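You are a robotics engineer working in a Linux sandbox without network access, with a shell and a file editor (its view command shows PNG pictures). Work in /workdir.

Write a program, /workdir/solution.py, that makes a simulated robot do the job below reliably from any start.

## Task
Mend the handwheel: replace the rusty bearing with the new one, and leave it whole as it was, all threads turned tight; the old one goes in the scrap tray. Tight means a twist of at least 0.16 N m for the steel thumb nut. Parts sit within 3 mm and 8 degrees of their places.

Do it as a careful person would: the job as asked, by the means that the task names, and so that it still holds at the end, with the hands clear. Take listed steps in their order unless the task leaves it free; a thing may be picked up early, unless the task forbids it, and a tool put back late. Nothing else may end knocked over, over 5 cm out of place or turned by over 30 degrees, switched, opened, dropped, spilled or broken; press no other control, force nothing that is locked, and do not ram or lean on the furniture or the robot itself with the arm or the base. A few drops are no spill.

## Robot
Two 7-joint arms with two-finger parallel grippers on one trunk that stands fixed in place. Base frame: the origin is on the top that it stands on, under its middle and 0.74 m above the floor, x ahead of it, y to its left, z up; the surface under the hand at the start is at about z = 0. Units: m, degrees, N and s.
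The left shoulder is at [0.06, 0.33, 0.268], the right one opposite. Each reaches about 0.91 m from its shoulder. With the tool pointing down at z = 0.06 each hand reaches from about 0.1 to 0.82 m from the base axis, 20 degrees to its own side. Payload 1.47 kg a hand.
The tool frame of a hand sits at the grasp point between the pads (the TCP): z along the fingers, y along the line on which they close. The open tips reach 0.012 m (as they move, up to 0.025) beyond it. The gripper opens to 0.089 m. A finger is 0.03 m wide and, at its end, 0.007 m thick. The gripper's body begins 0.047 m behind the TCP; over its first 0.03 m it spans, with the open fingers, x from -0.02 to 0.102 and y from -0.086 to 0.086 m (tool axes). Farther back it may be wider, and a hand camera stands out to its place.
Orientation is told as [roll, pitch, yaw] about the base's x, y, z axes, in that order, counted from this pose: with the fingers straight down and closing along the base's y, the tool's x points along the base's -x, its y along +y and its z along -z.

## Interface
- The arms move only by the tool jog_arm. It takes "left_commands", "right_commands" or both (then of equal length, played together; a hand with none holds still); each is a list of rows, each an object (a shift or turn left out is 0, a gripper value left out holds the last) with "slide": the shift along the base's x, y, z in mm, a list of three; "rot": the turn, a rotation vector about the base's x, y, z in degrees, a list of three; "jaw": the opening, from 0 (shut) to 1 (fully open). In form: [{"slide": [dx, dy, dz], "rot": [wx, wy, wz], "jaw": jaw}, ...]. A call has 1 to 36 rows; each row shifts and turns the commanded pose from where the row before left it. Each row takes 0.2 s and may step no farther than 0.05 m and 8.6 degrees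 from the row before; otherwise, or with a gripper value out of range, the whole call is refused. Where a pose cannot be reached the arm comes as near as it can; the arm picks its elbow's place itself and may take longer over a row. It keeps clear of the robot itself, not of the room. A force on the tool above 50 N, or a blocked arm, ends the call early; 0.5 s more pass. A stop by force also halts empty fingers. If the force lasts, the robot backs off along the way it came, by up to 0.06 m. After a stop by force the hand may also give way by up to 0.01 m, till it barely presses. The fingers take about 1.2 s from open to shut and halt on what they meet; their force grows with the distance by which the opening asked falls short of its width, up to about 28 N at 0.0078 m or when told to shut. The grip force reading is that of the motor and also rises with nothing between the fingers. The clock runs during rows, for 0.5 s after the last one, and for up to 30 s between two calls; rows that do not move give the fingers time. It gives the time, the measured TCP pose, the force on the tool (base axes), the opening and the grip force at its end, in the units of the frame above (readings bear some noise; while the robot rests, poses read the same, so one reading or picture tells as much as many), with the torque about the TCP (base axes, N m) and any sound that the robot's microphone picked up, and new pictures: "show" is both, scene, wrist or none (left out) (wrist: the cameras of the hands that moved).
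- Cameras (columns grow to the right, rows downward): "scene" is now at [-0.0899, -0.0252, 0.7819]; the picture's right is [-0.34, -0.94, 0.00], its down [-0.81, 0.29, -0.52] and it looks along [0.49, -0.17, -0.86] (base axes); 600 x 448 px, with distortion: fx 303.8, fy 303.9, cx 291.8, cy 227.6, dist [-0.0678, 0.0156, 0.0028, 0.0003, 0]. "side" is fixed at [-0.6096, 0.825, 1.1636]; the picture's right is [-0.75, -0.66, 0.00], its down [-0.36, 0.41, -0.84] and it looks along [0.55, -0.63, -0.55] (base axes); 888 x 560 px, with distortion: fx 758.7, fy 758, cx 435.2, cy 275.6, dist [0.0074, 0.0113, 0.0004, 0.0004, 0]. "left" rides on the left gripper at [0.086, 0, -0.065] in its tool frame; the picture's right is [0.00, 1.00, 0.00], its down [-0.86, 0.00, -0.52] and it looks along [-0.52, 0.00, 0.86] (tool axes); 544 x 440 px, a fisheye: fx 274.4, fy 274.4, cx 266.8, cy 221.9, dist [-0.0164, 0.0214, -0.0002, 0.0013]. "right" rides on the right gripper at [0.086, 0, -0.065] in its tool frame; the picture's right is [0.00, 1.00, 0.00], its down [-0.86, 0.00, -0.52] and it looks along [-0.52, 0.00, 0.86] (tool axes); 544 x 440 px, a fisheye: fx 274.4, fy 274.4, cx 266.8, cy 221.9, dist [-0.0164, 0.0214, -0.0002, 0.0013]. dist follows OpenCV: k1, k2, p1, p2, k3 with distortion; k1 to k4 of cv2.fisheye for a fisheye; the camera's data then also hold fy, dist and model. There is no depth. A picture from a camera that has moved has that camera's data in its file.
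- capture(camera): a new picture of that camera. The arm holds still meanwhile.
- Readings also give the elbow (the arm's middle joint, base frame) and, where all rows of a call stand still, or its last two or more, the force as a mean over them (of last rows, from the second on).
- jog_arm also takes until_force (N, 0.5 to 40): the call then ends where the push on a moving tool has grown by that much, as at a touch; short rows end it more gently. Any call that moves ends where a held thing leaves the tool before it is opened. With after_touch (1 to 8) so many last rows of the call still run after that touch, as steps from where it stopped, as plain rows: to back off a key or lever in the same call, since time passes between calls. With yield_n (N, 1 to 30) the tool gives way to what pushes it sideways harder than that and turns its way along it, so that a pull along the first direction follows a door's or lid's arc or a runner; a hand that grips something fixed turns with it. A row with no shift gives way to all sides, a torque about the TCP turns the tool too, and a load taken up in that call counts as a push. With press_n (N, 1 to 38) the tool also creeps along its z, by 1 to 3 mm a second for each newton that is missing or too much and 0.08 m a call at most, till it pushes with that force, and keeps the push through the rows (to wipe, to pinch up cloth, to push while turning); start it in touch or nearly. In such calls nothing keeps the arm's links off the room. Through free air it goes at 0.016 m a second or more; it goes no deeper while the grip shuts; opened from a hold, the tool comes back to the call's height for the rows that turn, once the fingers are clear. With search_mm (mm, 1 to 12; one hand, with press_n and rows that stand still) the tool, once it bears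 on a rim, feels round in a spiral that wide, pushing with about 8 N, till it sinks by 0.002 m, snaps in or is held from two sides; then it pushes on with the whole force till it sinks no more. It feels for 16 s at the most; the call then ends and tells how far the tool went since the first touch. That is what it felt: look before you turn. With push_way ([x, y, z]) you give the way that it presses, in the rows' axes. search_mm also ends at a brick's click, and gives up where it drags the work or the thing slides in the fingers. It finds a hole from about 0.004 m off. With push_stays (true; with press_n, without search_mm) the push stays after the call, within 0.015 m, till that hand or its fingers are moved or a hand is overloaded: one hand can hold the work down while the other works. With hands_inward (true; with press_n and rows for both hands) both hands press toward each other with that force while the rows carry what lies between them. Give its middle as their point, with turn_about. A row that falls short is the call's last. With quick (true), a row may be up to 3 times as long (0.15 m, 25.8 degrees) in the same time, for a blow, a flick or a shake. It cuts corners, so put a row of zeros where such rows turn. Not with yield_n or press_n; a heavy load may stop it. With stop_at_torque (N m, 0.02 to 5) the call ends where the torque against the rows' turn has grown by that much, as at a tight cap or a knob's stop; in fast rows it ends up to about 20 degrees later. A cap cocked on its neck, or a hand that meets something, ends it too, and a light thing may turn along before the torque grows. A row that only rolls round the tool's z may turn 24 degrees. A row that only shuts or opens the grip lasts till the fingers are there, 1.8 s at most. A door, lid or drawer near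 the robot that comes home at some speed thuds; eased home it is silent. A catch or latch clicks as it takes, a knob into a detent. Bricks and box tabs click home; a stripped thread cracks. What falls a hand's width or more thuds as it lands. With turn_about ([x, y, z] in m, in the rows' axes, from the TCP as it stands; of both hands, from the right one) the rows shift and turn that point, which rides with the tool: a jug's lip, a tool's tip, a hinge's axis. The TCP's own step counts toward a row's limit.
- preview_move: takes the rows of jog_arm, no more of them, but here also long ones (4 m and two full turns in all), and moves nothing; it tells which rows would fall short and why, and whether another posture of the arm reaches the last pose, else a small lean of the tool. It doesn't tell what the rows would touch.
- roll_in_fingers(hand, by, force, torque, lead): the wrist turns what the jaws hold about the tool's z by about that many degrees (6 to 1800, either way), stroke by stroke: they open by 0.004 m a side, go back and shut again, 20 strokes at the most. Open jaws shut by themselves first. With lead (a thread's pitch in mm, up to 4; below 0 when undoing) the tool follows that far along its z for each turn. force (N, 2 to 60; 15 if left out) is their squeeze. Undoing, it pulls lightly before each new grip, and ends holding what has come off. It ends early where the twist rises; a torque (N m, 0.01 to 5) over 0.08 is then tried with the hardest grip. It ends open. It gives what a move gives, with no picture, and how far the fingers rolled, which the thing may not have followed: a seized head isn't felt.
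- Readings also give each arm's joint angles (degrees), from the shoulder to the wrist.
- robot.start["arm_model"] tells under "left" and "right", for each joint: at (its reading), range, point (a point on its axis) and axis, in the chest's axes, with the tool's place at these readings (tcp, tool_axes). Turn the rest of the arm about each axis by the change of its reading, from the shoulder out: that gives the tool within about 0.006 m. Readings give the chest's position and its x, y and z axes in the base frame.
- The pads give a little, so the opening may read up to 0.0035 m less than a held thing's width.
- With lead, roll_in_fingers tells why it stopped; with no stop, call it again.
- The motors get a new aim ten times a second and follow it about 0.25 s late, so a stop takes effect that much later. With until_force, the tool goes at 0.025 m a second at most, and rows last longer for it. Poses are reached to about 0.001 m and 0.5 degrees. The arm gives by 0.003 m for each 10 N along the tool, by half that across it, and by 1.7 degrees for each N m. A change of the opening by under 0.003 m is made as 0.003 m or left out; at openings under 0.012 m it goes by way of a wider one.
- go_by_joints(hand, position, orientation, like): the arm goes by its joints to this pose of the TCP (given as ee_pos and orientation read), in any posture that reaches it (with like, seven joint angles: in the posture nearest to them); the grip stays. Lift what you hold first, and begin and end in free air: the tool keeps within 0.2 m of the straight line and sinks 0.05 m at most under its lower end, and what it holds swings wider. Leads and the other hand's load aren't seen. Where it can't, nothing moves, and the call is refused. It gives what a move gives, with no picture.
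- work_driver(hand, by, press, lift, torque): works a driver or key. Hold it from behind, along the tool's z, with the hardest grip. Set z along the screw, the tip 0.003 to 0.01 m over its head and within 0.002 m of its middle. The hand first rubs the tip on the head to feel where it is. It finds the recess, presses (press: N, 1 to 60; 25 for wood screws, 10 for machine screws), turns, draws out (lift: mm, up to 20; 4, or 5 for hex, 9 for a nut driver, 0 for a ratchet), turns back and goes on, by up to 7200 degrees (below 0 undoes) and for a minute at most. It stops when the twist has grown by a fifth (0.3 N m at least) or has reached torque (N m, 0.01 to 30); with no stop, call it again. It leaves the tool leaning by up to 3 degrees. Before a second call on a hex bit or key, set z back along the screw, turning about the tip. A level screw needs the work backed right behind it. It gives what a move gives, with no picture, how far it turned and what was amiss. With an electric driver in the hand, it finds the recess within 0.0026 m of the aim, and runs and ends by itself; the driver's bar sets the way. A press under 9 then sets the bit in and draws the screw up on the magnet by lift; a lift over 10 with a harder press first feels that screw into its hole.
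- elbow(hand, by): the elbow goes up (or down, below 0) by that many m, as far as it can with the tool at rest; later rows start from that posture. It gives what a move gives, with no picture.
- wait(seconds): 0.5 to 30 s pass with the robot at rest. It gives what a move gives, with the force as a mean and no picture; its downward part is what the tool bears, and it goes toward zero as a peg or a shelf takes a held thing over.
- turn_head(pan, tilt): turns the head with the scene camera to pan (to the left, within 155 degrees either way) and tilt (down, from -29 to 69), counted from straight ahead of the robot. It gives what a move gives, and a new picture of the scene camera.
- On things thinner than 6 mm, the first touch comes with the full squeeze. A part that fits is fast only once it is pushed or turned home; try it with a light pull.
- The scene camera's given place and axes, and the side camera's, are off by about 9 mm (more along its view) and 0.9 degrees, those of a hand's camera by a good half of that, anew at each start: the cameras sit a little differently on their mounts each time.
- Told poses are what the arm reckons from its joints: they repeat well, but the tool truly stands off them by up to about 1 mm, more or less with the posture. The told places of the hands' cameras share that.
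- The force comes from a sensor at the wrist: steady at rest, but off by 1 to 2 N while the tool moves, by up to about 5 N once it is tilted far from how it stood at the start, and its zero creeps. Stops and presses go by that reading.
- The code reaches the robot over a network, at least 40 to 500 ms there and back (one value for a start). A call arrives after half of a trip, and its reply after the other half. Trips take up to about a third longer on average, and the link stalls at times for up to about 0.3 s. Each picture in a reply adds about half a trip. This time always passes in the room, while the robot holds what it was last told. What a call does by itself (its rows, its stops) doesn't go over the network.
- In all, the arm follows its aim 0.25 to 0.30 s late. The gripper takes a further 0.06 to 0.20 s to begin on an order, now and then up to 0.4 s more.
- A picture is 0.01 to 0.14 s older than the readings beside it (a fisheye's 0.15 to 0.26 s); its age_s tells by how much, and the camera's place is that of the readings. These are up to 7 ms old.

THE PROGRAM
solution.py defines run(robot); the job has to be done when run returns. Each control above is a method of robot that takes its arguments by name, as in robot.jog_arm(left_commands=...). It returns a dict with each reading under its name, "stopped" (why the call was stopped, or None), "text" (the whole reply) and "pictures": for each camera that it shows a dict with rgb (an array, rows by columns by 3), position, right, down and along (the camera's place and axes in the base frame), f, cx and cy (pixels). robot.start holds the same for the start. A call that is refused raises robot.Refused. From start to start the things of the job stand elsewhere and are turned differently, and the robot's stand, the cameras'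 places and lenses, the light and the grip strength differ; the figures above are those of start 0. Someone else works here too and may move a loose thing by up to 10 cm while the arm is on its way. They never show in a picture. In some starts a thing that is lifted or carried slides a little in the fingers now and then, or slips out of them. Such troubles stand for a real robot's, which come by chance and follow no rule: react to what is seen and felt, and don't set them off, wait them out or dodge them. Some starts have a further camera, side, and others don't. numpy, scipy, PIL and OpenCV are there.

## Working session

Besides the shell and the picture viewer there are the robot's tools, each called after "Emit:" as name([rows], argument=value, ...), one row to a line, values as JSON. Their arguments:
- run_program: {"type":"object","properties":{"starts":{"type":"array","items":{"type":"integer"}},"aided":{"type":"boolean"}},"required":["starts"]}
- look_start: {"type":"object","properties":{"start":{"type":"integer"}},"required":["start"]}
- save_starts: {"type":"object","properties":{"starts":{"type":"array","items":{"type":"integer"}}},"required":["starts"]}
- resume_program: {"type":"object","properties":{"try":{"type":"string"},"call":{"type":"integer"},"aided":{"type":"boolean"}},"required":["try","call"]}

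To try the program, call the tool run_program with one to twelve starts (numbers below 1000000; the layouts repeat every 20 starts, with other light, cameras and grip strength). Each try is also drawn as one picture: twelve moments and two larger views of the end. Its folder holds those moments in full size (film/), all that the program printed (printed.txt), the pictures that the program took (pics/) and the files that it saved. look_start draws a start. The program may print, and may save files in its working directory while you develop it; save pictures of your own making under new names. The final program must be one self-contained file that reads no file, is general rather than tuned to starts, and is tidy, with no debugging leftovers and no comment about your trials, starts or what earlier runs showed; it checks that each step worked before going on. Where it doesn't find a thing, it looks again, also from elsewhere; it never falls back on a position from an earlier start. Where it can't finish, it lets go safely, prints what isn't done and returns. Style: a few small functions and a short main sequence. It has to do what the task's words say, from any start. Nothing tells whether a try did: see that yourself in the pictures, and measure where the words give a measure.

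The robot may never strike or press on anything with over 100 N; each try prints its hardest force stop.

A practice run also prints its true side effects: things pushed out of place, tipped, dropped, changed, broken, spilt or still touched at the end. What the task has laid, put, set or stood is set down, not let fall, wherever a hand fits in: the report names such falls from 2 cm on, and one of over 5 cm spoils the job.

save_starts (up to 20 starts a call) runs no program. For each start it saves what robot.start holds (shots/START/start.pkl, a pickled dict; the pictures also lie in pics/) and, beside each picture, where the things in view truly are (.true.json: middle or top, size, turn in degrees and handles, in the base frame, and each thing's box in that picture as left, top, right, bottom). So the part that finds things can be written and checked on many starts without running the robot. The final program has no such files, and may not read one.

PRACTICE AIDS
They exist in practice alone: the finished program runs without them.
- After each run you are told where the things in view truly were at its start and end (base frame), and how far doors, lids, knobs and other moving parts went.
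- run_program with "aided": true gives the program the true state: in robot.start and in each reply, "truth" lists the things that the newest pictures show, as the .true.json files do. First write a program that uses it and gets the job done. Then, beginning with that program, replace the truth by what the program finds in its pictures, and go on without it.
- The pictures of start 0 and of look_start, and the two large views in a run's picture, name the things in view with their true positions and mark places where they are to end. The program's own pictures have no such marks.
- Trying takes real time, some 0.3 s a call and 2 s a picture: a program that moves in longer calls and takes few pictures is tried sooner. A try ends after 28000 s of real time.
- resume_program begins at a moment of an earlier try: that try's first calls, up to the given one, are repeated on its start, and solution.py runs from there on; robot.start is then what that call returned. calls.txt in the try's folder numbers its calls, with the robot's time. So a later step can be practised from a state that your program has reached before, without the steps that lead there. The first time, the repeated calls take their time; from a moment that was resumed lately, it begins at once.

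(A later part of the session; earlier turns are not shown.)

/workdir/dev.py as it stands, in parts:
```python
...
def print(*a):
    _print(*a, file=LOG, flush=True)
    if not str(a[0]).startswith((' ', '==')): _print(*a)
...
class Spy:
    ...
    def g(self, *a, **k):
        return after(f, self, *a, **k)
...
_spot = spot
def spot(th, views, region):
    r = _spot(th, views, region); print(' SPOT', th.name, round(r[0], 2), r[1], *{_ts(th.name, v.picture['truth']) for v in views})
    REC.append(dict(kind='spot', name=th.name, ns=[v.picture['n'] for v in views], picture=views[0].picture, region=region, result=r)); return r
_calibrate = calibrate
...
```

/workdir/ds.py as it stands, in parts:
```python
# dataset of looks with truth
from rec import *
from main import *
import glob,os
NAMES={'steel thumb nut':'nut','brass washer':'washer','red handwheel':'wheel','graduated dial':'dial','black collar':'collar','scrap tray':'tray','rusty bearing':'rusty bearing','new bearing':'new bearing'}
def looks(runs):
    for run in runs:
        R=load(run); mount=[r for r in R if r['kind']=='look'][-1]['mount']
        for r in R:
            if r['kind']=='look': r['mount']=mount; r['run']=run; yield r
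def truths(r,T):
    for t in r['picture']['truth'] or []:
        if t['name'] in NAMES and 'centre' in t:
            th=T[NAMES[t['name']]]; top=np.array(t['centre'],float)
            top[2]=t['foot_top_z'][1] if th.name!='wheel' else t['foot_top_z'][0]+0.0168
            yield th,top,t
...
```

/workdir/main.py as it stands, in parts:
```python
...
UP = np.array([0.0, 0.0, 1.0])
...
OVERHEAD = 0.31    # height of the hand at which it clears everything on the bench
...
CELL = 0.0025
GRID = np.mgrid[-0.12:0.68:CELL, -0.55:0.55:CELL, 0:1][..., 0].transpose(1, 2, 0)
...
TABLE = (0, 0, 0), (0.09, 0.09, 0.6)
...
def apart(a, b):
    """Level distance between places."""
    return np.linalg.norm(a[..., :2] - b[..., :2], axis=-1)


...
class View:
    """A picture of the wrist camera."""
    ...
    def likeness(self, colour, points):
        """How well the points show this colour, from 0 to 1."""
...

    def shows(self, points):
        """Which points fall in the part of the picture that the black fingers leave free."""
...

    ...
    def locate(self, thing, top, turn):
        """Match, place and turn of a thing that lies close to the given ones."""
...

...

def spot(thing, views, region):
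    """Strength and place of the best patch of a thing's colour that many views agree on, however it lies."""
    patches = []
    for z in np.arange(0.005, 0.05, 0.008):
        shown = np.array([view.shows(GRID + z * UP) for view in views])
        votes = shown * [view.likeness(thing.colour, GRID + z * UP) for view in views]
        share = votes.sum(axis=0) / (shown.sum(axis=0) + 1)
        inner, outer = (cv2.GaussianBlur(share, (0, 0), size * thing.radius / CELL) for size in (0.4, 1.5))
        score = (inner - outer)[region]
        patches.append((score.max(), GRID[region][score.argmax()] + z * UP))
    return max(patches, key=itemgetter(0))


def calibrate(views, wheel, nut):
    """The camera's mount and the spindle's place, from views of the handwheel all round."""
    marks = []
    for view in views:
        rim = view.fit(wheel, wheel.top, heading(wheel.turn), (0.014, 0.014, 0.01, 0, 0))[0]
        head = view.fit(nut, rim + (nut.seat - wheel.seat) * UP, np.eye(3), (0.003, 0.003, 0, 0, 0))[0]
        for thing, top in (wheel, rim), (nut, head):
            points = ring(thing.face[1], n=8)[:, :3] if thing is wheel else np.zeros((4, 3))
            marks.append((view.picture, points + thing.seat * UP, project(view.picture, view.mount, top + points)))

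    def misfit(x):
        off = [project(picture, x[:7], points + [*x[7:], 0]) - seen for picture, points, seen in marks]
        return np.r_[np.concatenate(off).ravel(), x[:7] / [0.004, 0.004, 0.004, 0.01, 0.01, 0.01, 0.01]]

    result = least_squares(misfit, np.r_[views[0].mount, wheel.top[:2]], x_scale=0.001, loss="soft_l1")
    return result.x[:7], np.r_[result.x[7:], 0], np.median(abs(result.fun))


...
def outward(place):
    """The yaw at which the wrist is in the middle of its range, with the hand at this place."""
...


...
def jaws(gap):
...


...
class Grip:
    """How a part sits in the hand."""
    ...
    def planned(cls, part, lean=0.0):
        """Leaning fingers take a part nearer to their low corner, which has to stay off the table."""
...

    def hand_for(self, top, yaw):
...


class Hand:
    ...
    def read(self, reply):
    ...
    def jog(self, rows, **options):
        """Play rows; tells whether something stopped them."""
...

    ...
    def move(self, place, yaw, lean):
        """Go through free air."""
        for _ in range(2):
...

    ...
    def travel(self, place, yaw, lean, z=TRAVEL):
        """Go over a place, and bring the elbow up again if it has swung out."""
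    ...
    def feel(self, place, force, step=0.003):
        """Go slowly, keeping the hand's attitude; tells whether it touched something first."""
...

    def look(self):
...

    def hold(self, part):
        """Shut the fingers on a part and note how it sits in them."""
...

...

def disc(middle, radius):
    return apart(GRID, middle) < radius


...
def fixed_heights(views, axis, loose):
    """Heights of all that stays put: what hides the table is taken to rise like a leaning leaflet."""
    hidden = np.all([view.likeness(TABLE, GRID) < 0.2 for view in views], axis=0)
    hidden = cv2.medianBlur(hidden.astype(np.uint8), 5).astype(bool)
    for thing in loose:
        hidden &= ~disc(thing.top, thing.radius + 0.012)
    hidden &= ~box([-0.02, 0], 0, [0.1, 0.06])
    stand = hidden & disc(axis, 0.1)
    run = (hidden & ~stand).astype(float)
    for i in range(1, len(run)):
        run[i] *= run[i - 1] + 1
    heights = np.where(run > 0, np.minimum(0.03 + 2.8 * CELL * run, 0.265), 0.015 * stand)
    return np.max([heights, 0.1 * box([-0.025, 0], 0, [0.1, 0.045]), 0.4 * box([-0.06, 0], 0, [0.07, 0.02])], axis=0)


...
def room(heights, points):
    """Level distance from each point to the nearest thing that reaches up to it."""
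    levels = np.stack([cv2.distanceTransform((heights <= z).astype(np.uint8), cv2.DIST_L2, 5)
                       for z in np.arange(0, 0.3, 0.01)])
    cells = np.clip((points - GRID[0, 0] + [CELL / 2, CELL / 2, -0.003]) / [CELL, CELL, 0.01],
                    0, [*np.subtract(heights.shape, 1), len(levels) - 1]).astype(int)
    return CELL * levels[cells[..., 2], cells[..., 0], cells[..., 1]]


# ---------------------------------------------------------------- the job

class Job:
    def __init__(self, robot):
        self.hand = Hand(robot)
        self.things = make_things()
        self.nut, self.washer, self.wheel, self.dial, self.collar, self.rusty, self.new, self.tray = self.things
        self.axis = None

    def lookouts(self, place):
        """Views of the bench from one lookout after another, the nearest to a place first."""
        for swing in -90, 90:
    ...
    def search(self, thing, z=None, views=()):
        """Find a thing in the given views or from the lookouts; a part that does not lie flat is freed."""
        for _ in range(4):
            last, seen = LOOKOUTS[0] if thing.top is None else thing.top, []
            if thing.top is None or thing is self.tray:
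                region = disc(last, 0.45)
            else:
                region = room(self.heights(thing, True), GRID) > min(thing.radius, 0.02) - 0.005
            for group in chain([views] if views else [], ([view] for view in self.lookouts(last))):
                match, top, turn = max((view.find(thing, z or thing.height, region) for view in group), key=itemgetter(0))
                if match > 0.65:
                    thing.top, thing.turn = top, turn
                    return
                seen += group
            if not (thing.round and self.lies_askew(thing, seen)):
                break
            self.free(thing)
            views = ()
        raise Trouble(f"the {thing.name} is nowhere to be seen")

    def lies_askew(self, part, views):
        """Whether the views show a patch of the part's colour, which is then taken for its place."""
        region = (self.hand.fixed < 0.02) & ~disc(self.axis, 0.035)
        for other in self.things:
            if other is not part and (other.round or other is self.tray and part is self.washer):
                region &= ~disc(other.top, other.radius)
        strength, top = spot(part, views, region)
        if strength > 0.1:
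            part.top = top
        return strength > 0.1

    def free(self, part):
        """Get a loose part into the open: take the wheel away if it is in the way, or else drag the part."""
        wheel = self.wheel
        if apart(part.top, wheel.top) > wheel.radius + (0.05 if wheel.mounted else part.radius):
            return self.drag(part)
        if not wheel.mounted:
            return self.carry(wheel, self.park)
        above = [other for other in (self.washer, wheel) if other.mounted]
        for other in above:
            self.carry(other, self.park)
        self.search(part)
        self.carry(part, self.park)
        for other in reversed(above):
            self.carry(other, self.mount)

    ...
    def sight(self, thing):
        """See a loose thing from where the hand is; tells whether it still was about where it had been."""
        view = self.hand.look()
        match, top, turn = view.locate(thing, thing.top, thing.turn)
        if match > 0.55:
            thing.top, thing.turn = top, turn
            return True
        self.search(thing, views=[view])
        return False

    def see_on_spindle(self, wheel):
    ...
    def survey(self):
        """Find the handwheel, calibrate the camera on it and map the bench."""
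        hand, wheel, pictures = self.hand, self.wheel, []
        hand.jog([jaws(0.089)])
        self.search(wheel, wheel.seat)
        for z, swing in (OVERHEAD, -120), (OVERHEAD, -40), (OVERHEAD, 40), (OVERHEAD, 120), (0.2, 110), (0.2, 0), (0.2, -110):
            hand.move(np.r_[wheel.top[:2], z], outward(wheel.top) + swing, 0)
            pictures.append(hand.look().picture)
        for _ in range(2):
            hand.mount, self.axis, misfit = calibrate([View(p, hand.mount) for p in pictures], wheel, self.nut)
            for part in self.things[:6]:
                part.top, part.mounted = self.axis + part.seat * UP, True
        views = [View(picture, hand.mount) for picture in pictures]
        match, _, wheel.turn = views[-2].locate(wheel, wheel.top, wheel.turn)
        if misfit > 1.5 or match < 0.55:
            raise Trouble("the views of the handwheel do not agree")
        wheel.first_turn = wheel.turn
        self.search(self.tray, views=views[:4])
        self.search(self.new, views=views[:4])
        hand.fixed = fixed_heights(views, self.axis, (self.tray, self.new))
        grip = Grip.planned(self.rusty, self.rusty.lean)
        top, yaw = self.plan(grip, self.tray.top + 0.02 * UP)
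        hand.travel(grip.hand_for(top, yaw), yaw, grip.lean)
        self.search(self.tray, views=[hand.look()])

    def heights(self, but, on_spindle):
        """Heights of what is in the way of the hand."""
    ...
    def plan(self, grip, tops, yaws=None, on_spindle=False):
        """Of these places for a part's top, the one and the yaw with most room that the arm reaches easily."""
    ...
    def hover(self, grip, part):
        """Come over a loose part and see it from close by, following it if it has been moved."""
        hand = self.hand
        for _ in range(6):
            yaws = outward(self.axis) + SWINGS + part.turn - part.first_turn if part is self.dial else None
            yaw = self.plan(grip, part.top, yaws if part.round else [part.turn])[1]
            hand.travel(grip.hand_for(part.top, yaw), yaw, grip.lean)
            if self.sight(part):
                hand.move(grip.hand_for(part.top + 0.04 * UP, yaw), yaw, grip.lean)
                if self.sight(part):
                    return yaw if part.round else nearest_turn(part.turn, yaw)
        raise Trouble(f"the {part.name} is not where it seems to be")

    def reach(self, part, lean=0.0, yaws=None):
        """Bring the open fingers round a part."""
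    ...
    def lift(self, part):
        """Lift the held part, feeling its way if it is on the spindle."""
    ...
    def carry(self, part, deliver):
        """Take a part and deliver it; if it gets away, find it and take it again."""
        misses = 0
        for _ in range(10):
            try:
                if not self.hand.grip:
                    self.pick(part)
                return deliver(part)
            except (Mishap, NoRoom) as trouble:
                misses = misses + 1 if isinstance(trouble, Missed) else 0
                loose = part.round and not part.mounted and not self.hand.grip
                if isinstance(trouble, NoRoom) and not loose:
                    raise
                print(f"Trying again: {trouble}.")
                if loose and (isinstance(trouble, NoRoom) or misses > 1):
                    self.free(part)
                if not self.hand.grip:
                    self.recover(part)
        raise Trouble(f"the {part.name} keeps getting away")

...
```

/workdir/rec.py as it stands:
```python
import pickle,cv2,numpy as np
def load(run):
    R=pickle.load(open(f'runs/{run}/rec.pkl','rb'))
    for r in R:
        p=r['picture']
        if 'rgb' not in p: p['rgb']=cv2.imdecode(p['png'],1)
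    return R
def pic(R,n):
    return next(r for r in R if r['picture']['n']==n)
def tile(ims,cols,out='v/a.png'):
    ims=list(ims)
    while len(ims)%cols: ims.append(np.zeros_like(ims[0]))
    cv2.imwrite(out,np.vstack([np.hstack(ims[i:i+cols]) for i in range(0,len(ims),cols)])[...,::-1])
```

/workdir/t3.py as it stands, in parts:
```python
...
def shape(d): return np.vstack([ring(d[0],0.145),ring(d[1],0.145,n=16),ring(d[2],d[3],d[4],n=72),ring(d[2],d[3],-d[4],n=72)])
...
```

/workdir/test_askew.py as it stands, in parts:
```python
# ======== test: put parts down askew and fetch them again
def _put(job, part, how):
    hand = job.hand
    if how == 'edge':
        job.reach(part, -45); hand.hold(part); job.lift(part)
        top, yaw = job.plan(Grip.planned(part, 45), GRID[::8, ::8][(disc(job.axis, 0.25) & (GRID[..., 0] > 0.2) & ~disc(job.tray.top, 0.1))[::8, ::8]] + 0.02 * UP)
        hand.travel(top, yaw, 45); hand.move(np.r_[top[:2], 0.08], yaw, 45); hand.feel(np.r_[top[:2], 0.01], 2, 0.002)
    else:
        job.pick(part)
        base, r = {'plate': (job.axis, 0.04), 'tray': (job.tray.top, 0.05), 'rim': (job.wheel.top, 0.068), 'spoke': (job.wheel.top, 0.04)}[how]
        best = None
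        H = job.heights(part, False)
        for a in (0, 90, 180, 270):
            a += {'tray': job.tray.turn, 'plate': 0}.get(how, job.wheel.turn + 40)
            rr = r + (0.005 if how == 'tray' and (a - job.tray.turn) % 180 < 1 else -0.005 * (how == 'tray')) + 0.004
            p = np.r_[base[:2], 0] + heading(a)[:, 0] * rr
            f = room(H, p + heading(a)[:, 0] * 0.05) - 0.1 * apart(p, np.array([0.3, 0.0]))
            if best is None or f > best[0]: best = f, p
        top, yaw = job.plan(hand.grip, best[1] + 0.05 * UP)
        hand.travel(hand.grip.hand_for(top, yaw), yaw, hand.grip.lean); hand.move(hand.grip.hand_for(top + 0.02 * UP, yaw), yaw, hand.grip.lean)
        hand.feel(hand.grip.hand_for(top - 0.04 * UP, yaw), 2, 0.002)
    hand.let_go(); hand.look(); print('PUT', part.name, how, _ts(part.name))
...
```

```bash
cd /workdir && python - <<'EOF'
s=open('main.py').read()
def rep(a,b,n=1):
    global s
    assert s.count(a)==n,(a,s.count(a))
    s=s.replace(a,b)
old=s[s.index("def spot(thing, views, region):"):s.index("def calibrate(")]
rep(old,'''def spot(thing, views, region):
    """Strength and place of the best patch of a thing's colour that many views agree on, however it lies."""
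    patches = []
    for z in np.arange(0.005, 0.04, 0.008):
        points, votes, voters = GRID + z * UP, 0, 1
        for view in views:
            behind = view.eye + (points - view.eye) / (1 - z / view.eye[2])
            shown = view.shows(points) & region[cells(behind)]
            votes, voters = votes + shown * view.likeness(thing.colour, points), voters + shown
        inner, outer = (cv2.GaussianBlur(votes / voters, (0, 0), size * thing.radius / CELL) for size in (0.4, 1.5))
        score = (inner - outer)[region]
        patches.append((score.max(), points[region][score.argmax()]))
    return max(patches, key=itemgetter(0))


''')
rep('''def disc(middle, radius):''','''def cells(points):
    """Indices of the grid's cells under points."""
    index = np.clip(np.rint((points - GRID[0, 0])[..., :2] / CELL), 0, np.subtract(GRID.shape[:2], 1)).astype(int)
    return index[..., 0], index[..., 1]


def disc(middle, radius):''')
old=s[s.index("    cells = np.clip((points - GRID[0, 0] + [CELL / 2"):s.index("\n\n# ---------------------------------------------------------------- the job")]
rep(old,'''    level = np.clip((points[..., 2] - 0.003) / 0.01, 0, len(levels) - 1).astype(int)
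    return CELL * levels[(level, *cells(points))]
''')
rep('''    hidden = np.all([view.likeness(TABLE, GRID) < 0.2 for view in views], axis=0)
''','''    covered = np.array([view.likeness(TABLE, GRID) < 0.2 for view in views])
    shown = np.array([view.shows(GRID) for view in views]) & ~disc(axis, 0.12)
    hidden = covered.all(axis=0) | ((covered & shown).sum(axis=0) > 0.6 * shown.sum(axis=0))
''')
rep('''        hand.fixed = fixed_heights(views, self.axis, (self.tray, self.new))
''','''        hand.fixed = fixed_heights(views, self.axis, (self.tray, self.new))
        gaps = cv2.getStructuringElement(cv2.MORPH_ELLIPSE, (41, 41))
        self.open = cv2.morphologyEx(np.uint8(hand.fixed > 0.02), cv2.MORPH_CLOSE, gaps) == 0
''')
rep('''        self.axis = None
''','''        self.axis = None
        self.open = None     # the part of the table where no other job's things lie
        self.vacant = []     # places where a lost part has been looked for from close by
''')
rep('''                region = room(self.heights(thing, True), GRID) > min(thing.radius, 0.02) - 0.005
''','''                region = room(self.heights(thing, True) + ~self.open, GRID) > min(thing.radius, 0.02) - 0.005
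                for place in self.vacant:
                    region &= ~disc(place, 0.025)
''')
rep("region = (self.hand.fixed < 0.02) & ~disc(self.axis, 0.035)","region = self.open & ~disc(self.axis, 0.035)")
rep('''        wheel = self.wheel
        if apart(part.top, wheel.top)''','''        wheel, self.vacant = self.wheel, []
        if apart(part.top, wheel.top)''')
rep('''        view = self.hand.look()
        match, top, turn = view.locate(thing, thing.top, thing.turn)
        if match > 0.55:
            thing.top, thing.turn = top, turn
            return True
        self.search(thing, views=[view])
        return False
''','''        view, was = self.hand.look(), thing.top
        match, top, turn = view.locate(thing, was, thing.turn)
        if match > (0.7 if thing.round else 0.55):
            thing.top, thing.turn, self.vacant = top, turn, []
            return True
        self.search(thing, views=[view])
        self.vacant.append(was)
        return False
''')
rep('''        for _ in range(6):
            yaws = outward''','''        for _ in range(10):
            yaws = outward''')
open('main.py','w').write(s)
EOF
cat > t22.py <<'EOF'
from ds import *
import sys,time
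ims=[]
for run,n0,n1 in [('019_start33',243,268),('019_start33',297,322),('019_start37',320,345),('019_start38',241,271),('019_start40',272,283),('019_start40',330,352),('018_start35',177,230)]:
    L=[r for r in load(run) if r['kind']=='look']; mount=L[-1]['mount']
    class R: start=pickle.load(open('shots/0/start.pkl','rb'))
    job=Job(R); T={t.name:t for t in job.things}
    S=[r for r in L if r['lean']<5][:7]; V=[View(r['picture'],mount) for r in S]
    for r in S:
        for th,top,t in truths(r,T): th.top=top
    job.axis=np.r_[job.nut.top[:2],0]
    fixed=fixed_heights(V,job.axis,(job.tray,job.new))
    job.open=cv2.morphologyEx(np.uint8(fixed>0.02),cv2.MORPH_CLOSE,cv2.getStructuringElement(cv2.MORPH_ELLIPSE,(41,41)))==0
    for r in L:
        if r['picture']['n']<=n1:
            for th,top,t in truths(r,T): th.top=top
    W=[View(r['picture'],mount) for r in L if n0<=r['picture']['n']<=n1 and r['place'][2]>0.3]
    print(run,len(W))
    for part in job.new,job.nut,job.collar,job.washer,job.rusty:
        out=[]
        for hide in 0,1:
            region=job.open&~disc(job.axis,0.035)
            for o in job.things:
                if (o is not part or hide) and (o.round or o is job.tray and part is job.washer): region&=~disc(o.top,o.radius+0.015*(o is part))
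            t=time.time(); st,top=spot(part,W,region); out.append('%.2f %s'%(st,top.round(3)))
        print('   ',part.name,part.top.round(3),' | '.join(out),'%.0fs'%(time.time()-t))
    ims.append(np.dstack([np.minimum(fixed*2000,255),job.open*80,fixed*0])[::-1,::-1].astype(np.uint8))
tile(ims,4)
EOF
python t22.py
```

```text
019_start33 8
    new bearing [ 0.43  -0.051  0.051] 0.40 [0.245 0.005 0.013] | 0.40 [0.245 0.005 0.013] 5s
    nut [0.36  0.149 0.017] 0.49 [0.362 0.15  0.029] | 0.45 [0.242 0.005 0.013] 5s
    collar [0.381 0.069 0.012] 0.46 [0.378 0.073 0.005] | 0.43 [0.315 0.005 0.005] 5s
    washer [ 0.36  -0.21   0.005] 0.60 [ 0.36  -0.208  0.005] | 0.29 [0.23  0.342 0.013] 4s
    rusty bearing [ 0.282 -0.03   0.064] 0.22 [ 0.268 -0.063  0.013] | 0.22 [ 0.265 -0.063  0.013] 5s
019_start33 6
    new bearing [ 0.43  -0.051  0.051] 0.48 [0.39  0.547 0.029] | 0.48 [0.39  0.547 0.029] 4s
    nut [0.36  0.149 0.017] 0.48 [0.39  0.547 0.021] | 0.48 [0.39  0.547 0.021] 4s
    collar [0.381 0.069 0.012] 0.39 [ 0.248 -0.065  0.013] | 0.39 [ 0.248 -0.065  0.013] 4s
    washer [ 0.36  -0.21   0.005] 0.48 [ 0.358 -0.208  0.005] | 0.29 [0.23  0.345 0.005] 4s
    rusty bearing [ 0.282 -0.03   0.064] 0.02 [ 0.265 -0.19   0.013] | 0.02 [ 0.265 -0.19   0.013] 4s
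019_start37 5
    new bearing [ 0.517 -0.116  0.047] 0.42 [0.242 0.102 0.005] | 0.42 [0.242 0.102 0.005] 3s
    nut [ 0.236 -0.087  0.017] 0.52 [ 0.238 -0.08   0.021] | 0.46 [0.242 0.102 0.005] 3s
    collar [ 0.321 -0.15   0.012] 0.43 [ 0.322 -0.145  0.005] | 0.42 [0.245 0.105 0.013] 3s
    washer [0.379 0.231 0.005] 0.37 [0.385 0.24  0.037] | 0.31 [ 0.495 -0.175  0.005] 2s
    rusty bearing [0.282 0.07  0.064] 0.20 [0.278 0.035 0.013] | 0.19 [0.272 0.035 0.013] 2s
019_start38 9
    new bearing [ 0.324 -0.06   0.014] 0.47 [-0.027  0.332  0.013] | 0.47 [-0.027  0.332  0.013] 5s
    nut [0.302 0.049 0.017] 0.53 [0.305 0.05  0.021] | 0.47 [-0.032  0.34   0.005] 5s
    collar [ 0.36  -0.15   0.196] 0.46 [ 0.265 -0.165  0.013] | 0.46 [ 0.265 -0.165  0.013] 6s
    washer [0.222 0.049 0.005] 0.64 [0.22  0.05  0.005] | 0.36 [0.182 0.247 0.013] 5s
    rusty bearing [ 0.232 -0.13   0.064] 0.21 [ 0.232 -0.165  0.013] | 0.18 [ 0.232 -0.168  0.013] 5s
019_start40 4
    new bearing [ 0.455 -0.255  0.046] 0.39 [ 0.248 -0.093  0.021] | 0.39 [ 0.248 -0.093  0.021] 2s
    nut [0.362 0.107 0.017] 0.43 [ 0.245 -0.093  0.013] | 0.43 [ 0.245 -0.093  0.013] 2s
    collar [ 0.379 -0.211  0.012] 0.43 [ 0.248 -0.165  0.013] | 0.43 [ 0.315 -0.165  0.013] 3s
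    washer [0.259 0.069 0.005] 0.37 [0.26  0.062 0.037] | 0.23 [ 0.42  -0.383  0.005] 3s
    rusty bearing [ 0.282 -0.13   0.064] 0.09 [ 0.255 -0.108  0.013] | 0.08 [ 0.252 -0.108  0.013] 3s
019_start40 5
    new bearing [ 0.455 -0.255  0.046] 0.39 [ 0.245 -0.093  0.013] | 0.39 [ 0.245 -0.093  0.013] 3s
    nut [0.362 0.107 0.017] 0.43 [ 0.245 -0.093  0.013] | 0.43 [ 0.245 -0.093  0.013] 3s
    collar [ 0.379 -0.211  0.012] 0.46 [ 0.315 -0.168  0.013] | 0.46 [ 0.315 -0.168  0.013] 3s
    washer [0.259 0.069 0.005] 0.49 [0.26  0.07  0.013] | 0.27 [ 0.5   -0.37   0.005] 3s
    rusty bearing [ 0.282 -0.13   0.064] 0.18 [ 0.268 -0.163  0.013] | 0.17 [ 0.265 -0.163  0.013] 3s
018_start35 14
    new bearing [0.339 0.042 0.014] 0.48 [-0.12  -0.078  0.021] | 0.48 [-0.12  -0.078  0.021] 9s
    nut [0.379 0.329 0.017] 0.58 [0.378 0.325 0.013] | 0.52 [0.265 0.16  0.005] 9s
    collar [0.232 0.12  0.076] 0.52 [0.2   0.083 0.013] | 0.52 [0.2   0.083 0.013] 6s
    washer [ 0.38  -0.069  0.005] 0.62 [ 0.38  -0.07   0.005] | 0.29 [ 0.25  -0.153  0.013] 7s
    rusty bearing [0.232 0.12  0.064] 0.11 [0.228 0.085 0.013] | 0.10 [0.228 0.083 0.013] 9s
```

View /workdir/v/a.png

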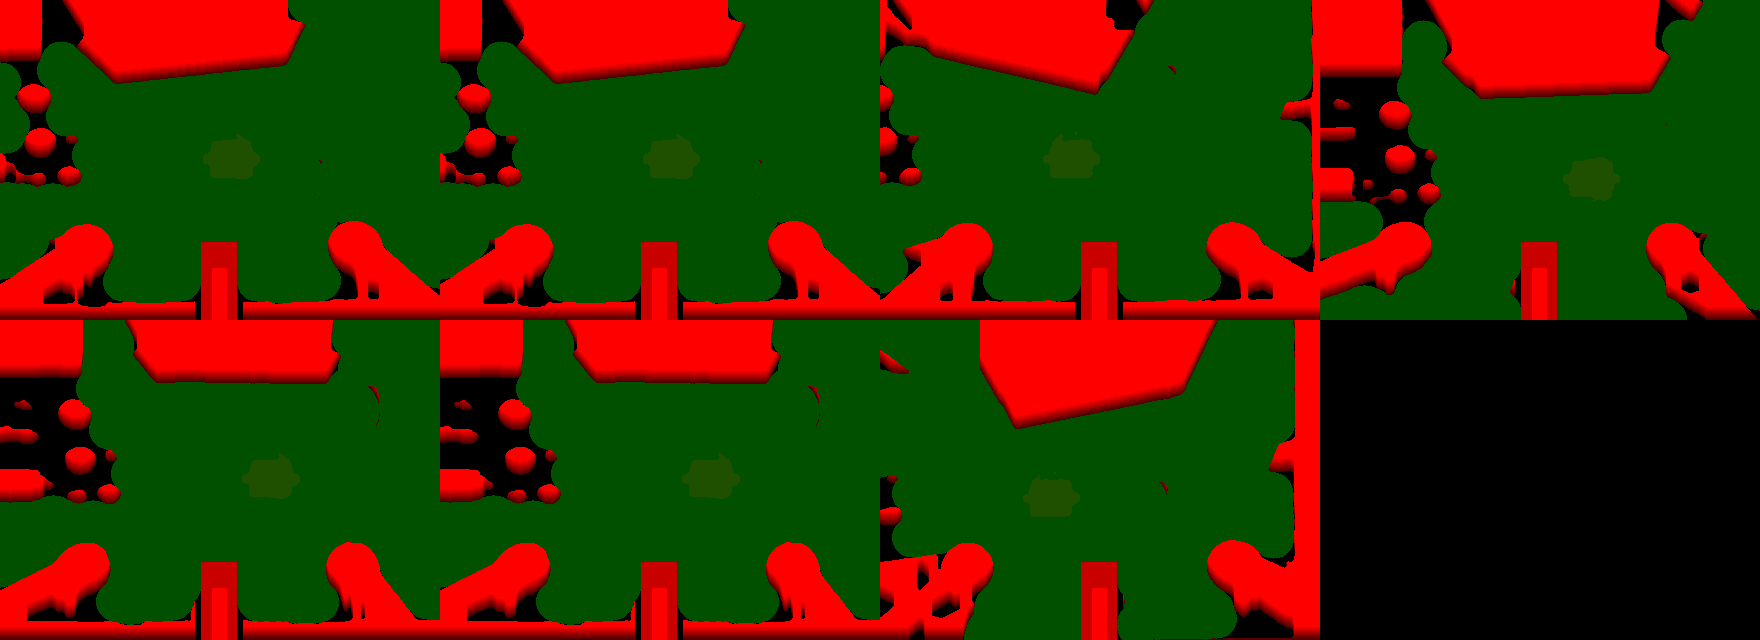

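```bash
cd /workdir && python - <<'EOF'
s=open('t22.py').read()
s=s.replace("""            region=job.open&~disc(job.axis,0.035)
""","""            region=job.open&(fixed==0)&(GRID[...,0]>-0.04)&(abs(GRID[...,1])<0.5)
""").replace("            t=time.time();","            region=room(~region*1.0,GRID)>0.01\n            t=time.time();")
s=s.replace("[('019_start33',243,268),('019_start33',297,322),('019_start37',320,345),('019_start38',241,271),('019_start40',272,283),('019_start40',330,352),('018_start35',177,230)]","[('019_start33',243,322),('019_start37',320,442),('019_start38',241,271),('019_start40',250,420),('018_start35',177,230)]")
s=s.replace("    print(run,len(W))","    W=list({(*v.eye.round(2),):v for v in W}.values()); print(run,len(W))")
open('t22.py','w').write(s)
EOF
python t22.py
```

```text
019_start33 11
    new bearing [ 0.43  -0.051  0.051] 0.42 [ 0.66  -0.195  0.005] | 0.42 [ 0.66  -0.195  0.005] 4s
    nut [0.36  0.149 0.017] 0.53 [0.362 0.15  0.029] | 0.36 [ 0.652 -0.193  0.005] 7s
    collar [0.381 0.069 0.012] 0.46 [0.38  0.075 0.013] | 0.31 [-0.01   0.057  0.021] 7s
    washer [ 0.36  -0.21   0.005] 0.59 [ 0.36  -0.208  0.005] | 0.08 [ 0.182 -0.123  0.005] 7s
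    rusty bearing [ 0.282 -0.03   0.064] 0.02 [0.228 0.135 0.005] | 0.02 [0.228 0.135 0.005] 6s
019_start37 4
    new bearing [ 0.517 -0.116  0.047] 0.38 [ 0.532 -0.125  0.005] | 0.20 [0.    0.275 0.013] 2s
    nut [ 0.236 -0.087  0.017] 0.49 [ 0.238 -0.08   0.021] | 0.25 [-0.005  0.277  0.013] 2s
    collar [ 0.321 -0.15   0.012] 0.39 [ 0.32  -0.145  0.005] | 0.25 [ 0.538 -0.14   0.005] 2s
    washer [0.379 0.231 0.005] 0.37 [0.385 0.24  0.037] | 0.08 [ 0.415 -0.188  0.005] 3s
    rusty bearing [0.282 0.07  0.064] 0.02 [0.238 0.01  0.005] | 0.02 [0.238 0.01  0.005] 3s
019_start38 9
    new bearing [ 0.324 -0.06   0.014] 0.44 [ 0.265 -0.042  0.037] | 0.44 [ 0.265 -0.042  0.037] 5s
    nut [0.302 0.049 0.017] 0.53 [0.305 0.05  0.021] | 0.51 [ 0.265 -0.042  0.037] 5s
    collar [ 0.36  -0.15   0.196] 0.41 [ 0.358 -0.145  0.005] | 0.39 [ 0.272 -0.053  0.029] 6s
    washer [0.222 0.049 0.005] 0.64 [0.22  0.05  0.005] | 0.17 [ 0.28  -0.332  0.005] 5s
    rusty bearing [ 0.232 -0.13   0.064] 0.01 [ 0.275 -0.26   0.005] | 0.01 [ 0.275 -0.26   0.005] 3s
019_start40 7
    new bearing [ 0.455 -0.255  0.046] 0.41 [ 0.455 -0.25   0.005] | 0.35 [ 0.032 -0.462  0.005] 4s
    nut [0.362 0.107 0.017] 0.48 [0.358 0.105 0.005] | 0.34 [ 0.473 -0.28   0.005] 4s
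    collar [ 0.379 -0.211  0.012] 0.47 [ 0.378 -0.205  0.005] | 0.38 [0.005 0.057 0.037] 3s
    washer [0.259 0.069 0.005] 0.59 [0.26  0.07  0.005] | 0.14 [0.23  0.24  0.005] 4s
    rusty bearing [ 0.282 -0.13   0.064] 0.01 [ 0.42  -0.035  0.005] | 0.01 [ 0.42  -0.035  0.005] 4s
018_start35 14
    new bearing [0.339 0.042 0.014] 0.49 [0.338 0.05  0.013] | 0.27 [0.49  0.272 0.013] 8s
    nut [0.379 0.329 0.017] 0.58 [0.378 0.325 0.013] | 0.30 [-0.01   0.292  0.013] 9s
    collar [0.232 0.12  0.076] 0.42 [0.678 0.458 0.037] | 0.42 [0.678 0.458 0.037] 8s
    washer [ 0.38  -0.069  0.005] 0.62 [ 0.383 -0.07   0.005] | 0.08 [ 0.678 -0.342  0.037] 8s
    rusty bearing [0.232 0.12  0.064] 0.02 [ 0.235 -0.135  0.005] | 0.02 [ 0.235 -0.135  0.005] 8s
```

```bash
cd /workdir && python - <<'EOF'
s=open('main.py').read()
def rep(a,b,n=1):
    global s
    assert s.count(a)==n,(a,s.count(a))
    s=s.replace(a,b)
old=s[s.index("    def lies_askew(self, part, views):"):s.index("    def free(self, part):")]
rep(old,'''    def lies_askew(self, part, views):
        """Look over the patches of the part's colour in these views; tells whether one of them is the part."""
        taken = ~self.open | (self.hand.fixed > 0) | (GRID[..., 0] < -0.03)
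        for other in self.things:
            if other is not part and (other.round or other is self.tray and part is self.washer):
                taken |= disc(other.top, other.radius)
        region = room(taken, GRID) > 0.008
        unchecked = region & disc(part.top, 0.5)
        for _ in range(5):
            top, close = spot(part, views, region, unchecked)[1], []
            unchecked &= ~disc(top, 0.05)
            with suppress(NoRoom):
                for swing in -100, 0, 100:
                    self.hand.travel(top, outward(top) + swing, 0, OVERHEAD)
                    close.append(self.hand.look())
                strength, top = spot(part, close, region, disc(top, 0.04))
                if strength > 0.25:
                    part.top = top
                    return True
        return False

''')
rep('''def spot(thing, views, region):
    """Strength and place of the best patch of a thing's colour that many views agree on, however it lies."""
''','''def spot(thing, views, bare, region):
    """Strength and place of the patch of a thing's colour on the bare table that the views best agree on."""
''')
rep("region[cells(behind)]","bare[cells(behind)]")
rep("""        region = room(taken, GRID) > 0.008
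        unchecked = region & disc(part.top, 0.5)
""","""        bare = room(taken, GRID) > 0.008
        unchecked = bare & disc(part.top, 0.5)
""")
rep("spot(part, views, region, unchecked)","spot(part, views, bare, unchecked)")
rep("spot(part, close, region, disc(top, 0.04))","spot(part, close, bare, bare & disc(top, 0.04))")
open('main.py','w').write(s)
d=open('dev.py').read()
d=d.replace("def spot(th, views, region):\n    r = _spot(th, views, region)","def spot(th, views, bare, region):\n    r = _spot(th, views, bare, region)").replace("region=region, result","region=region, bare=bare, result")
open('dev.py','w').write(d)
t=open('test_askew.py').read()
t=t.replace("""        job.reach(part, -45); hand.hold(part); job.lift(part)
""","""        job.carry(part, _park_open(job)); g = Grip.planned(part, -45); yaw = job.plan(g, part.top)[1]
        hand.jog([jaws(part.width + 0.02)]); hand.travel(g.hand_for(part.top, yaw), yaw, -45); hand.move(g.hand_for(part.top + 0.03 * UP, yaw), yaw, -45)
        hand.feel(g.hand_for(part.top, yaw), 4); hand.hold(part); job.lift(part)
""")
t=t.replace("def _put(","def _park_open(job): return job.park\ndef _put(")
t=t.replace("else -0.005 * (how == 'tray')) + 0.004","else -0.005 * (how == 'tray')) + 0.55 * part.radius * (how != 'spoke')")
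t=t.replace("top, yaw = job.plan(hand.grip, best[1] + 0.05 * UP)","top, yaw = job.plan(hand.grip, best[1] + 0.09 * UP)")
t=t.replace("hand.feel(hand.grip.hand_for(top - 0.04 * UP, yaw), 2, 0.002)","hand.feel(hand.grip.hand_for(top - 0.08 * UP, yaw), 2, 0.003)")
open('test_askew.py','w').write(t)
EOF
python -c "import main"; cat main.py dev.py test_askew.py > solution.py
cat > ask.sh <<'EOF'
#!/bin/bash
awk '/== park collar/{p=1} p' runs/$1/log.txt | grep -v '^  #' | grep -v "GRIP\|PLAN\|^== \(lift\|park\|recover\|search\)" | sed 's/ yaw [-0-9.]*//g; s/ z \[[^]]*\]//g; s/new bearing/NB/; s/  */ /g; s/\[[^]]*\] ->//' | awk '!/LOCATE/ || ($0 ~ /m0\.(6[5-9]|[7-9])|m1\./)' | cut -c1-130
EOF
chmod +x ask.sh
```

```text
(no output)
```

Emit:
run_program(starts=[33,37,36,40,41,31], aided=true)

```text
start 33: the program ran to its end; ended at 1389 s after 851 calls; force stops 0; side effects: none; picture: runs/020_start33/film.png
truly, at the start (base frame, m): new bearing middle [0.386, -0.128, 0.007], turned -171.0 degrees; graduated dial middle [0.282, -0.03, 0.086], turned -90.0 degrees; red handwheel middle [0.282, -0.03, 0.13], turned -90.0 degrees; brass washer middle [0.282, -0.03, 0.125], turned -90.0 degrees; steel thumb nut middle [0.282, -0.03, 0.136], turned -90.0 degrees; rusty bearing middle [0.282, -0.03, 0.057], turned -90.0 degrees; scrap tray top [0.231, -0.184, 0.004], turned 85.0 degrees; handwheel leaflet middle [0.589, 0.053, 0.133], turned -85.0 degrees; scrap tray middle [0.231, -0.184, 0.012], turned -95.0 degrees
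truly, at the end (base frame, m): 
PUT collar plate TRUE [0.37, -0.027, 0.006] yaw -159.0 tilt 180 z [0.0, 0.012]
FETCHED 
PUT new bearing edge 
Trying again: the hand finds no room round the new bearing.
FAILED the hand finds no room for the new bearing

start 37: the program ran to its end; ended at 898 s after 564 calls; force stops 0; side effects: none; picture: runs/020_start37/film.png
truly, at the start (base frame, m): new bearing middle [0.338, -0.041, 0.007], turned 91.0 degrees; graduated dial middle [0.282, 0.07, 0.086], turned -90.0 degrees; red handwheel middle [0.282, 0.07, 0.13], turned -90.0 degrees; brass washer middle [0.282, 0.07, 0.125], turned -90.0 degrees; steel thumb nut middle [0.282, 0.07, 0.136], turned -90.0 degrees; rusty bearing middle [0.282, 0.07, 0.057], turned -90.0 degrees; scrap tray top [0.452, -0.12, 0.004], turned 90.0 degrees; handwheel leaflet middle [0.586, 0.186, 0.133], turned -104.0 degrees; scrap tray middle [0.452, -0.12, 0.012], turned -90.0 degrees
truly, at the end (base frame, m): new bearing middle [0.338, -0.041, 0.007], turned 91.0 degrees; black collar middle [0.321, -0.15, 0.006], turned 17.0 degrees; graduated dial middle [0.161, -0.029, 0.01], turned -41.0 degrees; red handwheel middle [0.4, 0.35, 0.034], turned 94.0 degrees; brass washer middle [0.38, 0.231, 0.003], turned -12.0 degrees; steel thumb nut middle [0.224, 0.069, 0.012], turned 168.0 degrees; rusty bearing middle [0.282, 0.07, 0.057], turned -90.0 degrees; scrap tray top [0.452, -0.12, 0.004], turned 90.0 degrees; scrap tray middle [0.452, -0.12, 0.012], turned -90.0 degrees; handwheel leaflet middle [0.586, 0.186, 0.133], turned -104.0 degrees
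PUT collar edge TRUE [0.204, 0.196, 0.015] yaw -52.0 tilt 90 z [-0.007, 0.036]
FETCHED TRUE [0.321, -0.15, 0.006] yaw 17.0 tilt 180 z [0.0, 0.012]
PUT nut plate TRUE [0.225, 0.065, 0.015] yaw 143.0 tilt 54 z [-0.007, 0.037]
Trying again: the hand finds no room round the nut.
Trying again: the hand finds no room round the nut.
Trying again: the hand finds no room round the nut.
Trying again: the hand finds no room round the nut.
Trying again: the hand finds no room round the nut.
Trying again: the hand finds no room round the nut.
Trying again: the hand finds no room round the nut.
Trying again: the hand finds no room round the nut.
Trying again: the hand finds no room round the nut.
Trying again: the hand finds no room round the nut.
FAILED the nut keeps getting away TRUE [0.224, 0.069, 0.012] yaw 168.0 tilt 35 z [-0.006, 0.03]

start 36: the program ran to its end; ended at 1115 s after 650 calls; force stops 0; side effects: none; picture: runs/020_start36/film.png
truly, at the start (base frame, m): new bearing middle [0.228, -0.106, 0.007], turned 142.0 degrees; graduated dial middle [0.282, 0.07, 0.086], turned -90.0 degrees; red handwheel middle [0.282, 0.07, 0.13], turned -90.0 degrees; brass washer middle [0.282, 0.07, 0.125], turned -90.0 degrees; steel thumb nut middle [0.282, 0.07, 0.136], turned -90.0 degrees; rusty bearing middle [0.282, 0.07, 0.057], turned -90.0 degrees; scrap tray top [0.452, -0.12, 0.004], turned 90.0 degrees; scrap tray middle [0.452, -0.12, 0.012], turned -90.0 degrees; handwheel leaflet middle [0.595, 0.181, 0.133], turned -82.0 degrees
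truly, at the end (base frame, m): new bearing middle [0.22, -0.129, 0.007], turned 118.0 degrees; black collar middle [0.381, -0.01, 0.006], turned 47.0 degrees; graduated dial middle [0.162, -0.009, 0.01], turned -54.0 degrees; red handwheel middle [0.3, -0.25, 0.034], turned -53.0 degrees; brass washer middle [0.38, 0.23, 0.003], turned -139.0 degrees; steel thumb nut middle [0.301, -0.07, 0.009], turned -144.0 degrees; rusty bearing middle [0.282, 0.07, 0.057], turned -90.0 degrees; scrap tray top [0.452, -0.12, 0.004], turned 90.0 degrees; scrap tray middle [0.452, -0.12, 0.012], turned -90.0 degrees; handwheel leaflet middle [0.595, 0.181, 0.133], turned -82.0 degrees
Trying again: the collar slipped out of the fingers.
PUT collar plate TRUE [0.198, 0.072, 0.006] yaw -94.0 tilt 180 z [0.0, 0.012]
Trying again: the hand did not get to [0.198 0.071 0.049].
FETCHED TRUE [0.38, -0.009, 0.006] yaw 41.0 tilt 180 z [0.0, 0.012]
PUT new bearing edge TRUE [0.2, -0.115, 0.021] yaw 95.0 tilt 90 z [-0.003, 0.045]
FETCHED TRUE [0.22, -0.129, 0.007] yaw 118.0 tilt 0 z [0.0, 0.014]
PUT collar rim TRUE [0.301, 0.297, 0.015] yaw 104.0 tilt 124 z [-0.006, 0.036]
FETCHED TRUE [0.381, -0.01, 0.006] yaw 47.0 tilt 180 z [0.0, 0.012]
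PUT nut tray TRUE [0.381, -0.118, 0.009] yaw -94.0 tilt 0 z [0.0, 0.017]
FETCHED TRUE [0.301, -0.07, 0.009] yaw -144.0 tilt 0 z [0.0, 0.017]

start 40: the program crashed; ended at 567 s after 563 calls; force stops 0; side effects: none; picture: runs/020_start40/film.png
truly, at the start (base frame, m): new bearing middle [0.209, -0.346, 0.007], turned 44.0 degrees; graduated dial middle [0.282, -0.13, 0.086], turned -90.0 degrees; red handwheel middle [0.282, -0.13, 0.13], turned -90.0 degrees; brass washer middle [0.282, -0.13, 0.125], turned -90.0 degrees; steel thumb nut middle [0.282, -0.13, 0.136], turned -90.0 degrees; rusty bearing middle [0.282, -0.13, 0.057], turned -90.0 degrees; scrap tray top [0.452, -0.32, 0.004], turned 90.0 degrees; handwheel leaflet middle [0.617, -0.058, 0.133], turned -91.0 degrees; scrap tray middle [0.452, -0.32, 0.012], turned -90.0 degrees; short spacer middle [0.332, 0.245, 0.012], turned -90.0 degrees; brass gear middle [0.242, 0.26, 0.012], turned -90.0 degrees
truly, at the end (base frame, m): new bearing middle [0.15, -0.36, 0.007], turned 48.0 degrees; black collar middle [0.38, -0.212, 0.006], turned -69.0 degrees; graduated dial middle [0.16, -0.031, 0.01], turned -25.0 degrees; red handwheel middle [0.419, -0.052, 0.034], turned 44.0 degrees; brass washer middle [0.261, 0.068, 0.003], turned -108.0 degrees; steel thumb nut middle [0.379, 0.093, 0.009], turned -26.0 degrees; rusty bearing middle [0.282, -0.13, 0.057], turned -90.0 degrees; scrap tray top [0.452, -0.32, 0.004], turned 90.0 degrees; scrap tray middle [0.452, -0.32, 0.012], turned -90.0 degrees
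 TRUE [0.218, -0.122, 0.015] yaw -92.0 tilt 90 z [-0.007, 0.038]
FETCHED TRUE [0.379, 0.093, 0.009] yaw -26.0 tilt 180 z [0.0, 0.017]
setup failed tray new bearing the hand finds no room round the new bearing
Traceback (most recent call last):
  File "solution.py", line 1105, in _run
    _put(job, part, how)
    ~~~~^^^^^^^^^^^^^^^^
  File "solution.py", line 1084, in _put
    job.pick(part)
    ~~~~~~~~^^^^^^
  File "solution.py", line 788, in pick
    raise NoRoom(f"the hand finds no room round the {part.name}")
<run_path>.NoRoom: the hand finds no room round the new bearing

During handling of the above exception, another exception occurred:

Traceback (most recent call last):
  File "solution.py", line 1065, in run
    try: _run(Spy(robot))
         ~~~~^^^^^^^^^^^^
  File "solution.py", line 1109, in _run
    else: job.recover(part)
          ~~~~~~~~~~~^^^^^^
  File "solution.py", line 1024, in g
    return after(f, self, *a, **k)
  File "solution.py", line 1042, in _say
    print('==', f.__name__, *[getattr(x, 'name', '') for x in a]); return f(j, *a, **k)
                                                                          ~^^^^^^^^^^^^
  File "solution.py", line 951, in recover
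    self.search(part)
    ~~~~~~~~~~~^^^^^^
  File "solution.py", line 1024, in g
    return after(f, self, *a, **k)
  File "solution.py", line 1042, in _say
    print('==', f.__name__, *[getattr(x, 'name', '') for x in a]); return f(j, *a, **k)
                                                                          ~^^^^^^^^^^^^
  File "solution.py", line 573, in search
    if not (thing.round and self.lies_askew(thing, seen)):
                            ~~~~~~~~~~~~~~~^^^^^^^^^^^^^
  File "solution.py", line 588, in lies_askew
    top, close = spot(part, views, bare, unchecked)[1], []
                 ~~~~^^^^^^^^^^^^^^^^^^^^^^^^^^^^^^
  File "solution.py", line 1058, in spot
    r = _spot(th, views, bare, region); print(' SPOT', th.name, round(r[0], 2), r[1], *{_ts(th.name, v.picture['truth']) for v in views})
  File "solution.py", line 254, in spot
    score = (inner - outer)[region]
            ~~~~~~~~~~~~~~~^^^^^^^^
IndexError: boolean index did not match indexed array along axis 0; size of axis is 4 but size of corresponding boolean axis is 320

start 41: the program crashed; ended at 403 s after 257 calls; force stops 0; side effects: hw bearing is still touched; picture: runs/020_start41/film.png
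truly, at the start (base frame, m): new bearing middle [0.222, -0.288, 0.007], turned -160.0 degrees; graduated dial middle [0.232, -0.08, 0.086], turned -90.0 degrees; red handwheel middle [0.232, -0.08, 0.13], turned -90.0 degrees; brass washer middle [0.232, -0.08, 0.125], turned -90.0 degrees; steel thumb nut middle [0.232, -0.08, 0.136], turned -90.0 degrees; rusty bearing middle [0.232, -0.08, 0.057], turned -90.0 degrees; scrap tray top [0.402, -0.27, 0.004], turned 90.0 degrees; handwheel leaflet middle [0.583, -0.143, 0.133], turned -93.0 degrees; scrap tray middle [0.402, -0.27, 0.012], turned -90.0 degrees
truly, at the end (base frame, m): 
PUT collar plate TRUE [0.146, -0.077, 0.006] yaw -172.0 tilt 180 z [0.0, 0.012]
Trying again: the hand did not get to [ 0.146 -0.076  0.049].
FETCHED 
Traceback (most recent call last):
  File "solution.py", line 1065, in run
    try: _run(Spy(robot))
         ~~~~^^^^^^^^^^^^
  File "solution.py", line 1105, in _run
    _put(job, part, how)
    ~~~~^^^^^^^^^^^^^^^^
  File "solution.py", line 1078, in _put
    job.carry(part, _park_open(job)); g = Grip.planned(part, -45); yaw = job.plan(g, part.top)[1]
    ~~~~~~~~~^^^^^^^^^^^^^^^^^^^^^^^
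  File "solution.py", line 932, in carry
    return deliver(part)
  File "solution.py", line 1024, in g
    return after(f, self, *a, **k)
  File "solution.py", line 1042, in _say
    print('==', f.__name__, *[getattr(x, 'name', '') for x in a]); return f(j, *a, **k)
                                                                          ~^^^^^^^^^^^^
  File "solution.py", line 812, in park
    top, yaw = self.plan(hand.grip, spots)
               ~~~~~~~~~^^^^^^^^^^^^^^^^^^
  File "solution.py", line 1024, in g
    return after(f, self, *a, **k)
  File "solution.py", line 1040, in _plan
    t = time.time(); r = f(j, grip, tops, *a, **k); print(' PLAN', grip.part.name, r[0], 'yaw %.0f swing %.0f' % (r[1], r[1] - outward(r[0])), '%.1fs' % (time.time() - t)); return r
                         ~^^^^^^^^^^^^^^^^^^^^^^^^
  File "solution.py", line 709, in plan
    self.hand.unwind()
    ~~~~~~~~~~~~~~~~^^
  File "solution.py", line 444, in unwind
    self.read(self.robot.go_by_joints(hand="left", position=place.tolist(), orientation=[0, self.lean, yaw],
              ~~~~~~~~~~~~~~~~~~~~~~~^^^^^^^^^^^^^^^^^^^^^^^^^^^^^^^^^^^^^^^^^^^^^^^^^^^^^^^^^^^^^^^^^^^^^^^
  File "solution.py", line 1010, in call
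    r = getattr(s.r, name)(**kw); s.n += 1
Refused: it found no way there; nothing moved

start 31: the program ran to its end; ended at 514 s after 295 calls; force stops 0; side effects: none; picture: runs/020_start31/film.png
truly, at the start (base frame, m): new bearing middle [0.282, 0.021, 0.007], turned 25.0 degrees; graduated dial middle [0.182, 0.07, 0.086], turned -90.0 degrees; red handwheel middle [0.182, 0.07, 0.13], turned -90.0 degrees; brass washer middle [0.182, 0.07, 0.125], turned -90.0 degrees; steel thumb nut middle [0.182, 0.07, 0.136], turned -90.0 degrees; rusty bearing middle [0.182, 0.07, 0.057], turned -90.0 degrees; scrap tray top [0.251, -0.101, 0.004], turned -76.0 degrees; handwheel leaflet middle [0.471, 0.053, 0.133], turned -76.0 degrees; scrap tray middle [0.251, -0.101, 0.012], turned 104.0 degrees
truly, at the end (base frame, m): new bearing middle [0.282, 0.021, 0.007], turned 25.0 degrees; black collar middle [0.285, 0.32, 0.006], turned 83.0 degrees; graduated dial middle [0.3, 0.09, 0.01], turned -160.0 degrees; red handwheel middle [0.301, 0.35, 0.034], turned -160.0 degrees; brass washer middle [0.122, -0.05, 0.003], turned 83.0 degrees; steel thumb nut middle [0.341, -0.05, 0.009], turned 97.0 degrees; rusty bearing middle [0.182, 0.07, 0.057], turned -90.0 degrees; scrap tray top [0.251, -0.101, 0.004], turned -76.0 degrees; short spacer middle [0.232, 0.445, 0.012], turned -90.0 degrees; brass gear middle [0.142, 0.46, 0.012], turned -90.0 degrees; steel gear middle [0.227, 0.535, 0.012], turned -90.0 degrees; cream gear middle [0.337, 0.55, 0.009], turned -90.0 degrees; black gear middle [0.137, 0.545, 0.021], turned -90.0 degrees; handwheel leaflet middle [0.471, 0.053, 0.133], turned -76.0 degrees
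PUT washer rim TRUE [0.261, 0.274, 0.003] yaw 163.0 tilt 0 z [0.0, 0.005]
FETCHED TRUE [0.122, -0.05, 0.003] yaw 83.0 tilt 0 z [0.0, 0.005]
PUT collar spoke TRUE [0.285, 0.32, 0.006] yaw 83.0 tilt 0 z [0.0, 0.012]
FAILED the hand finds no room round the wheel TRUE [0.285, 0.32, 0.006] yaw 83.0 tilt 0 z [0.0, 0.012]
```

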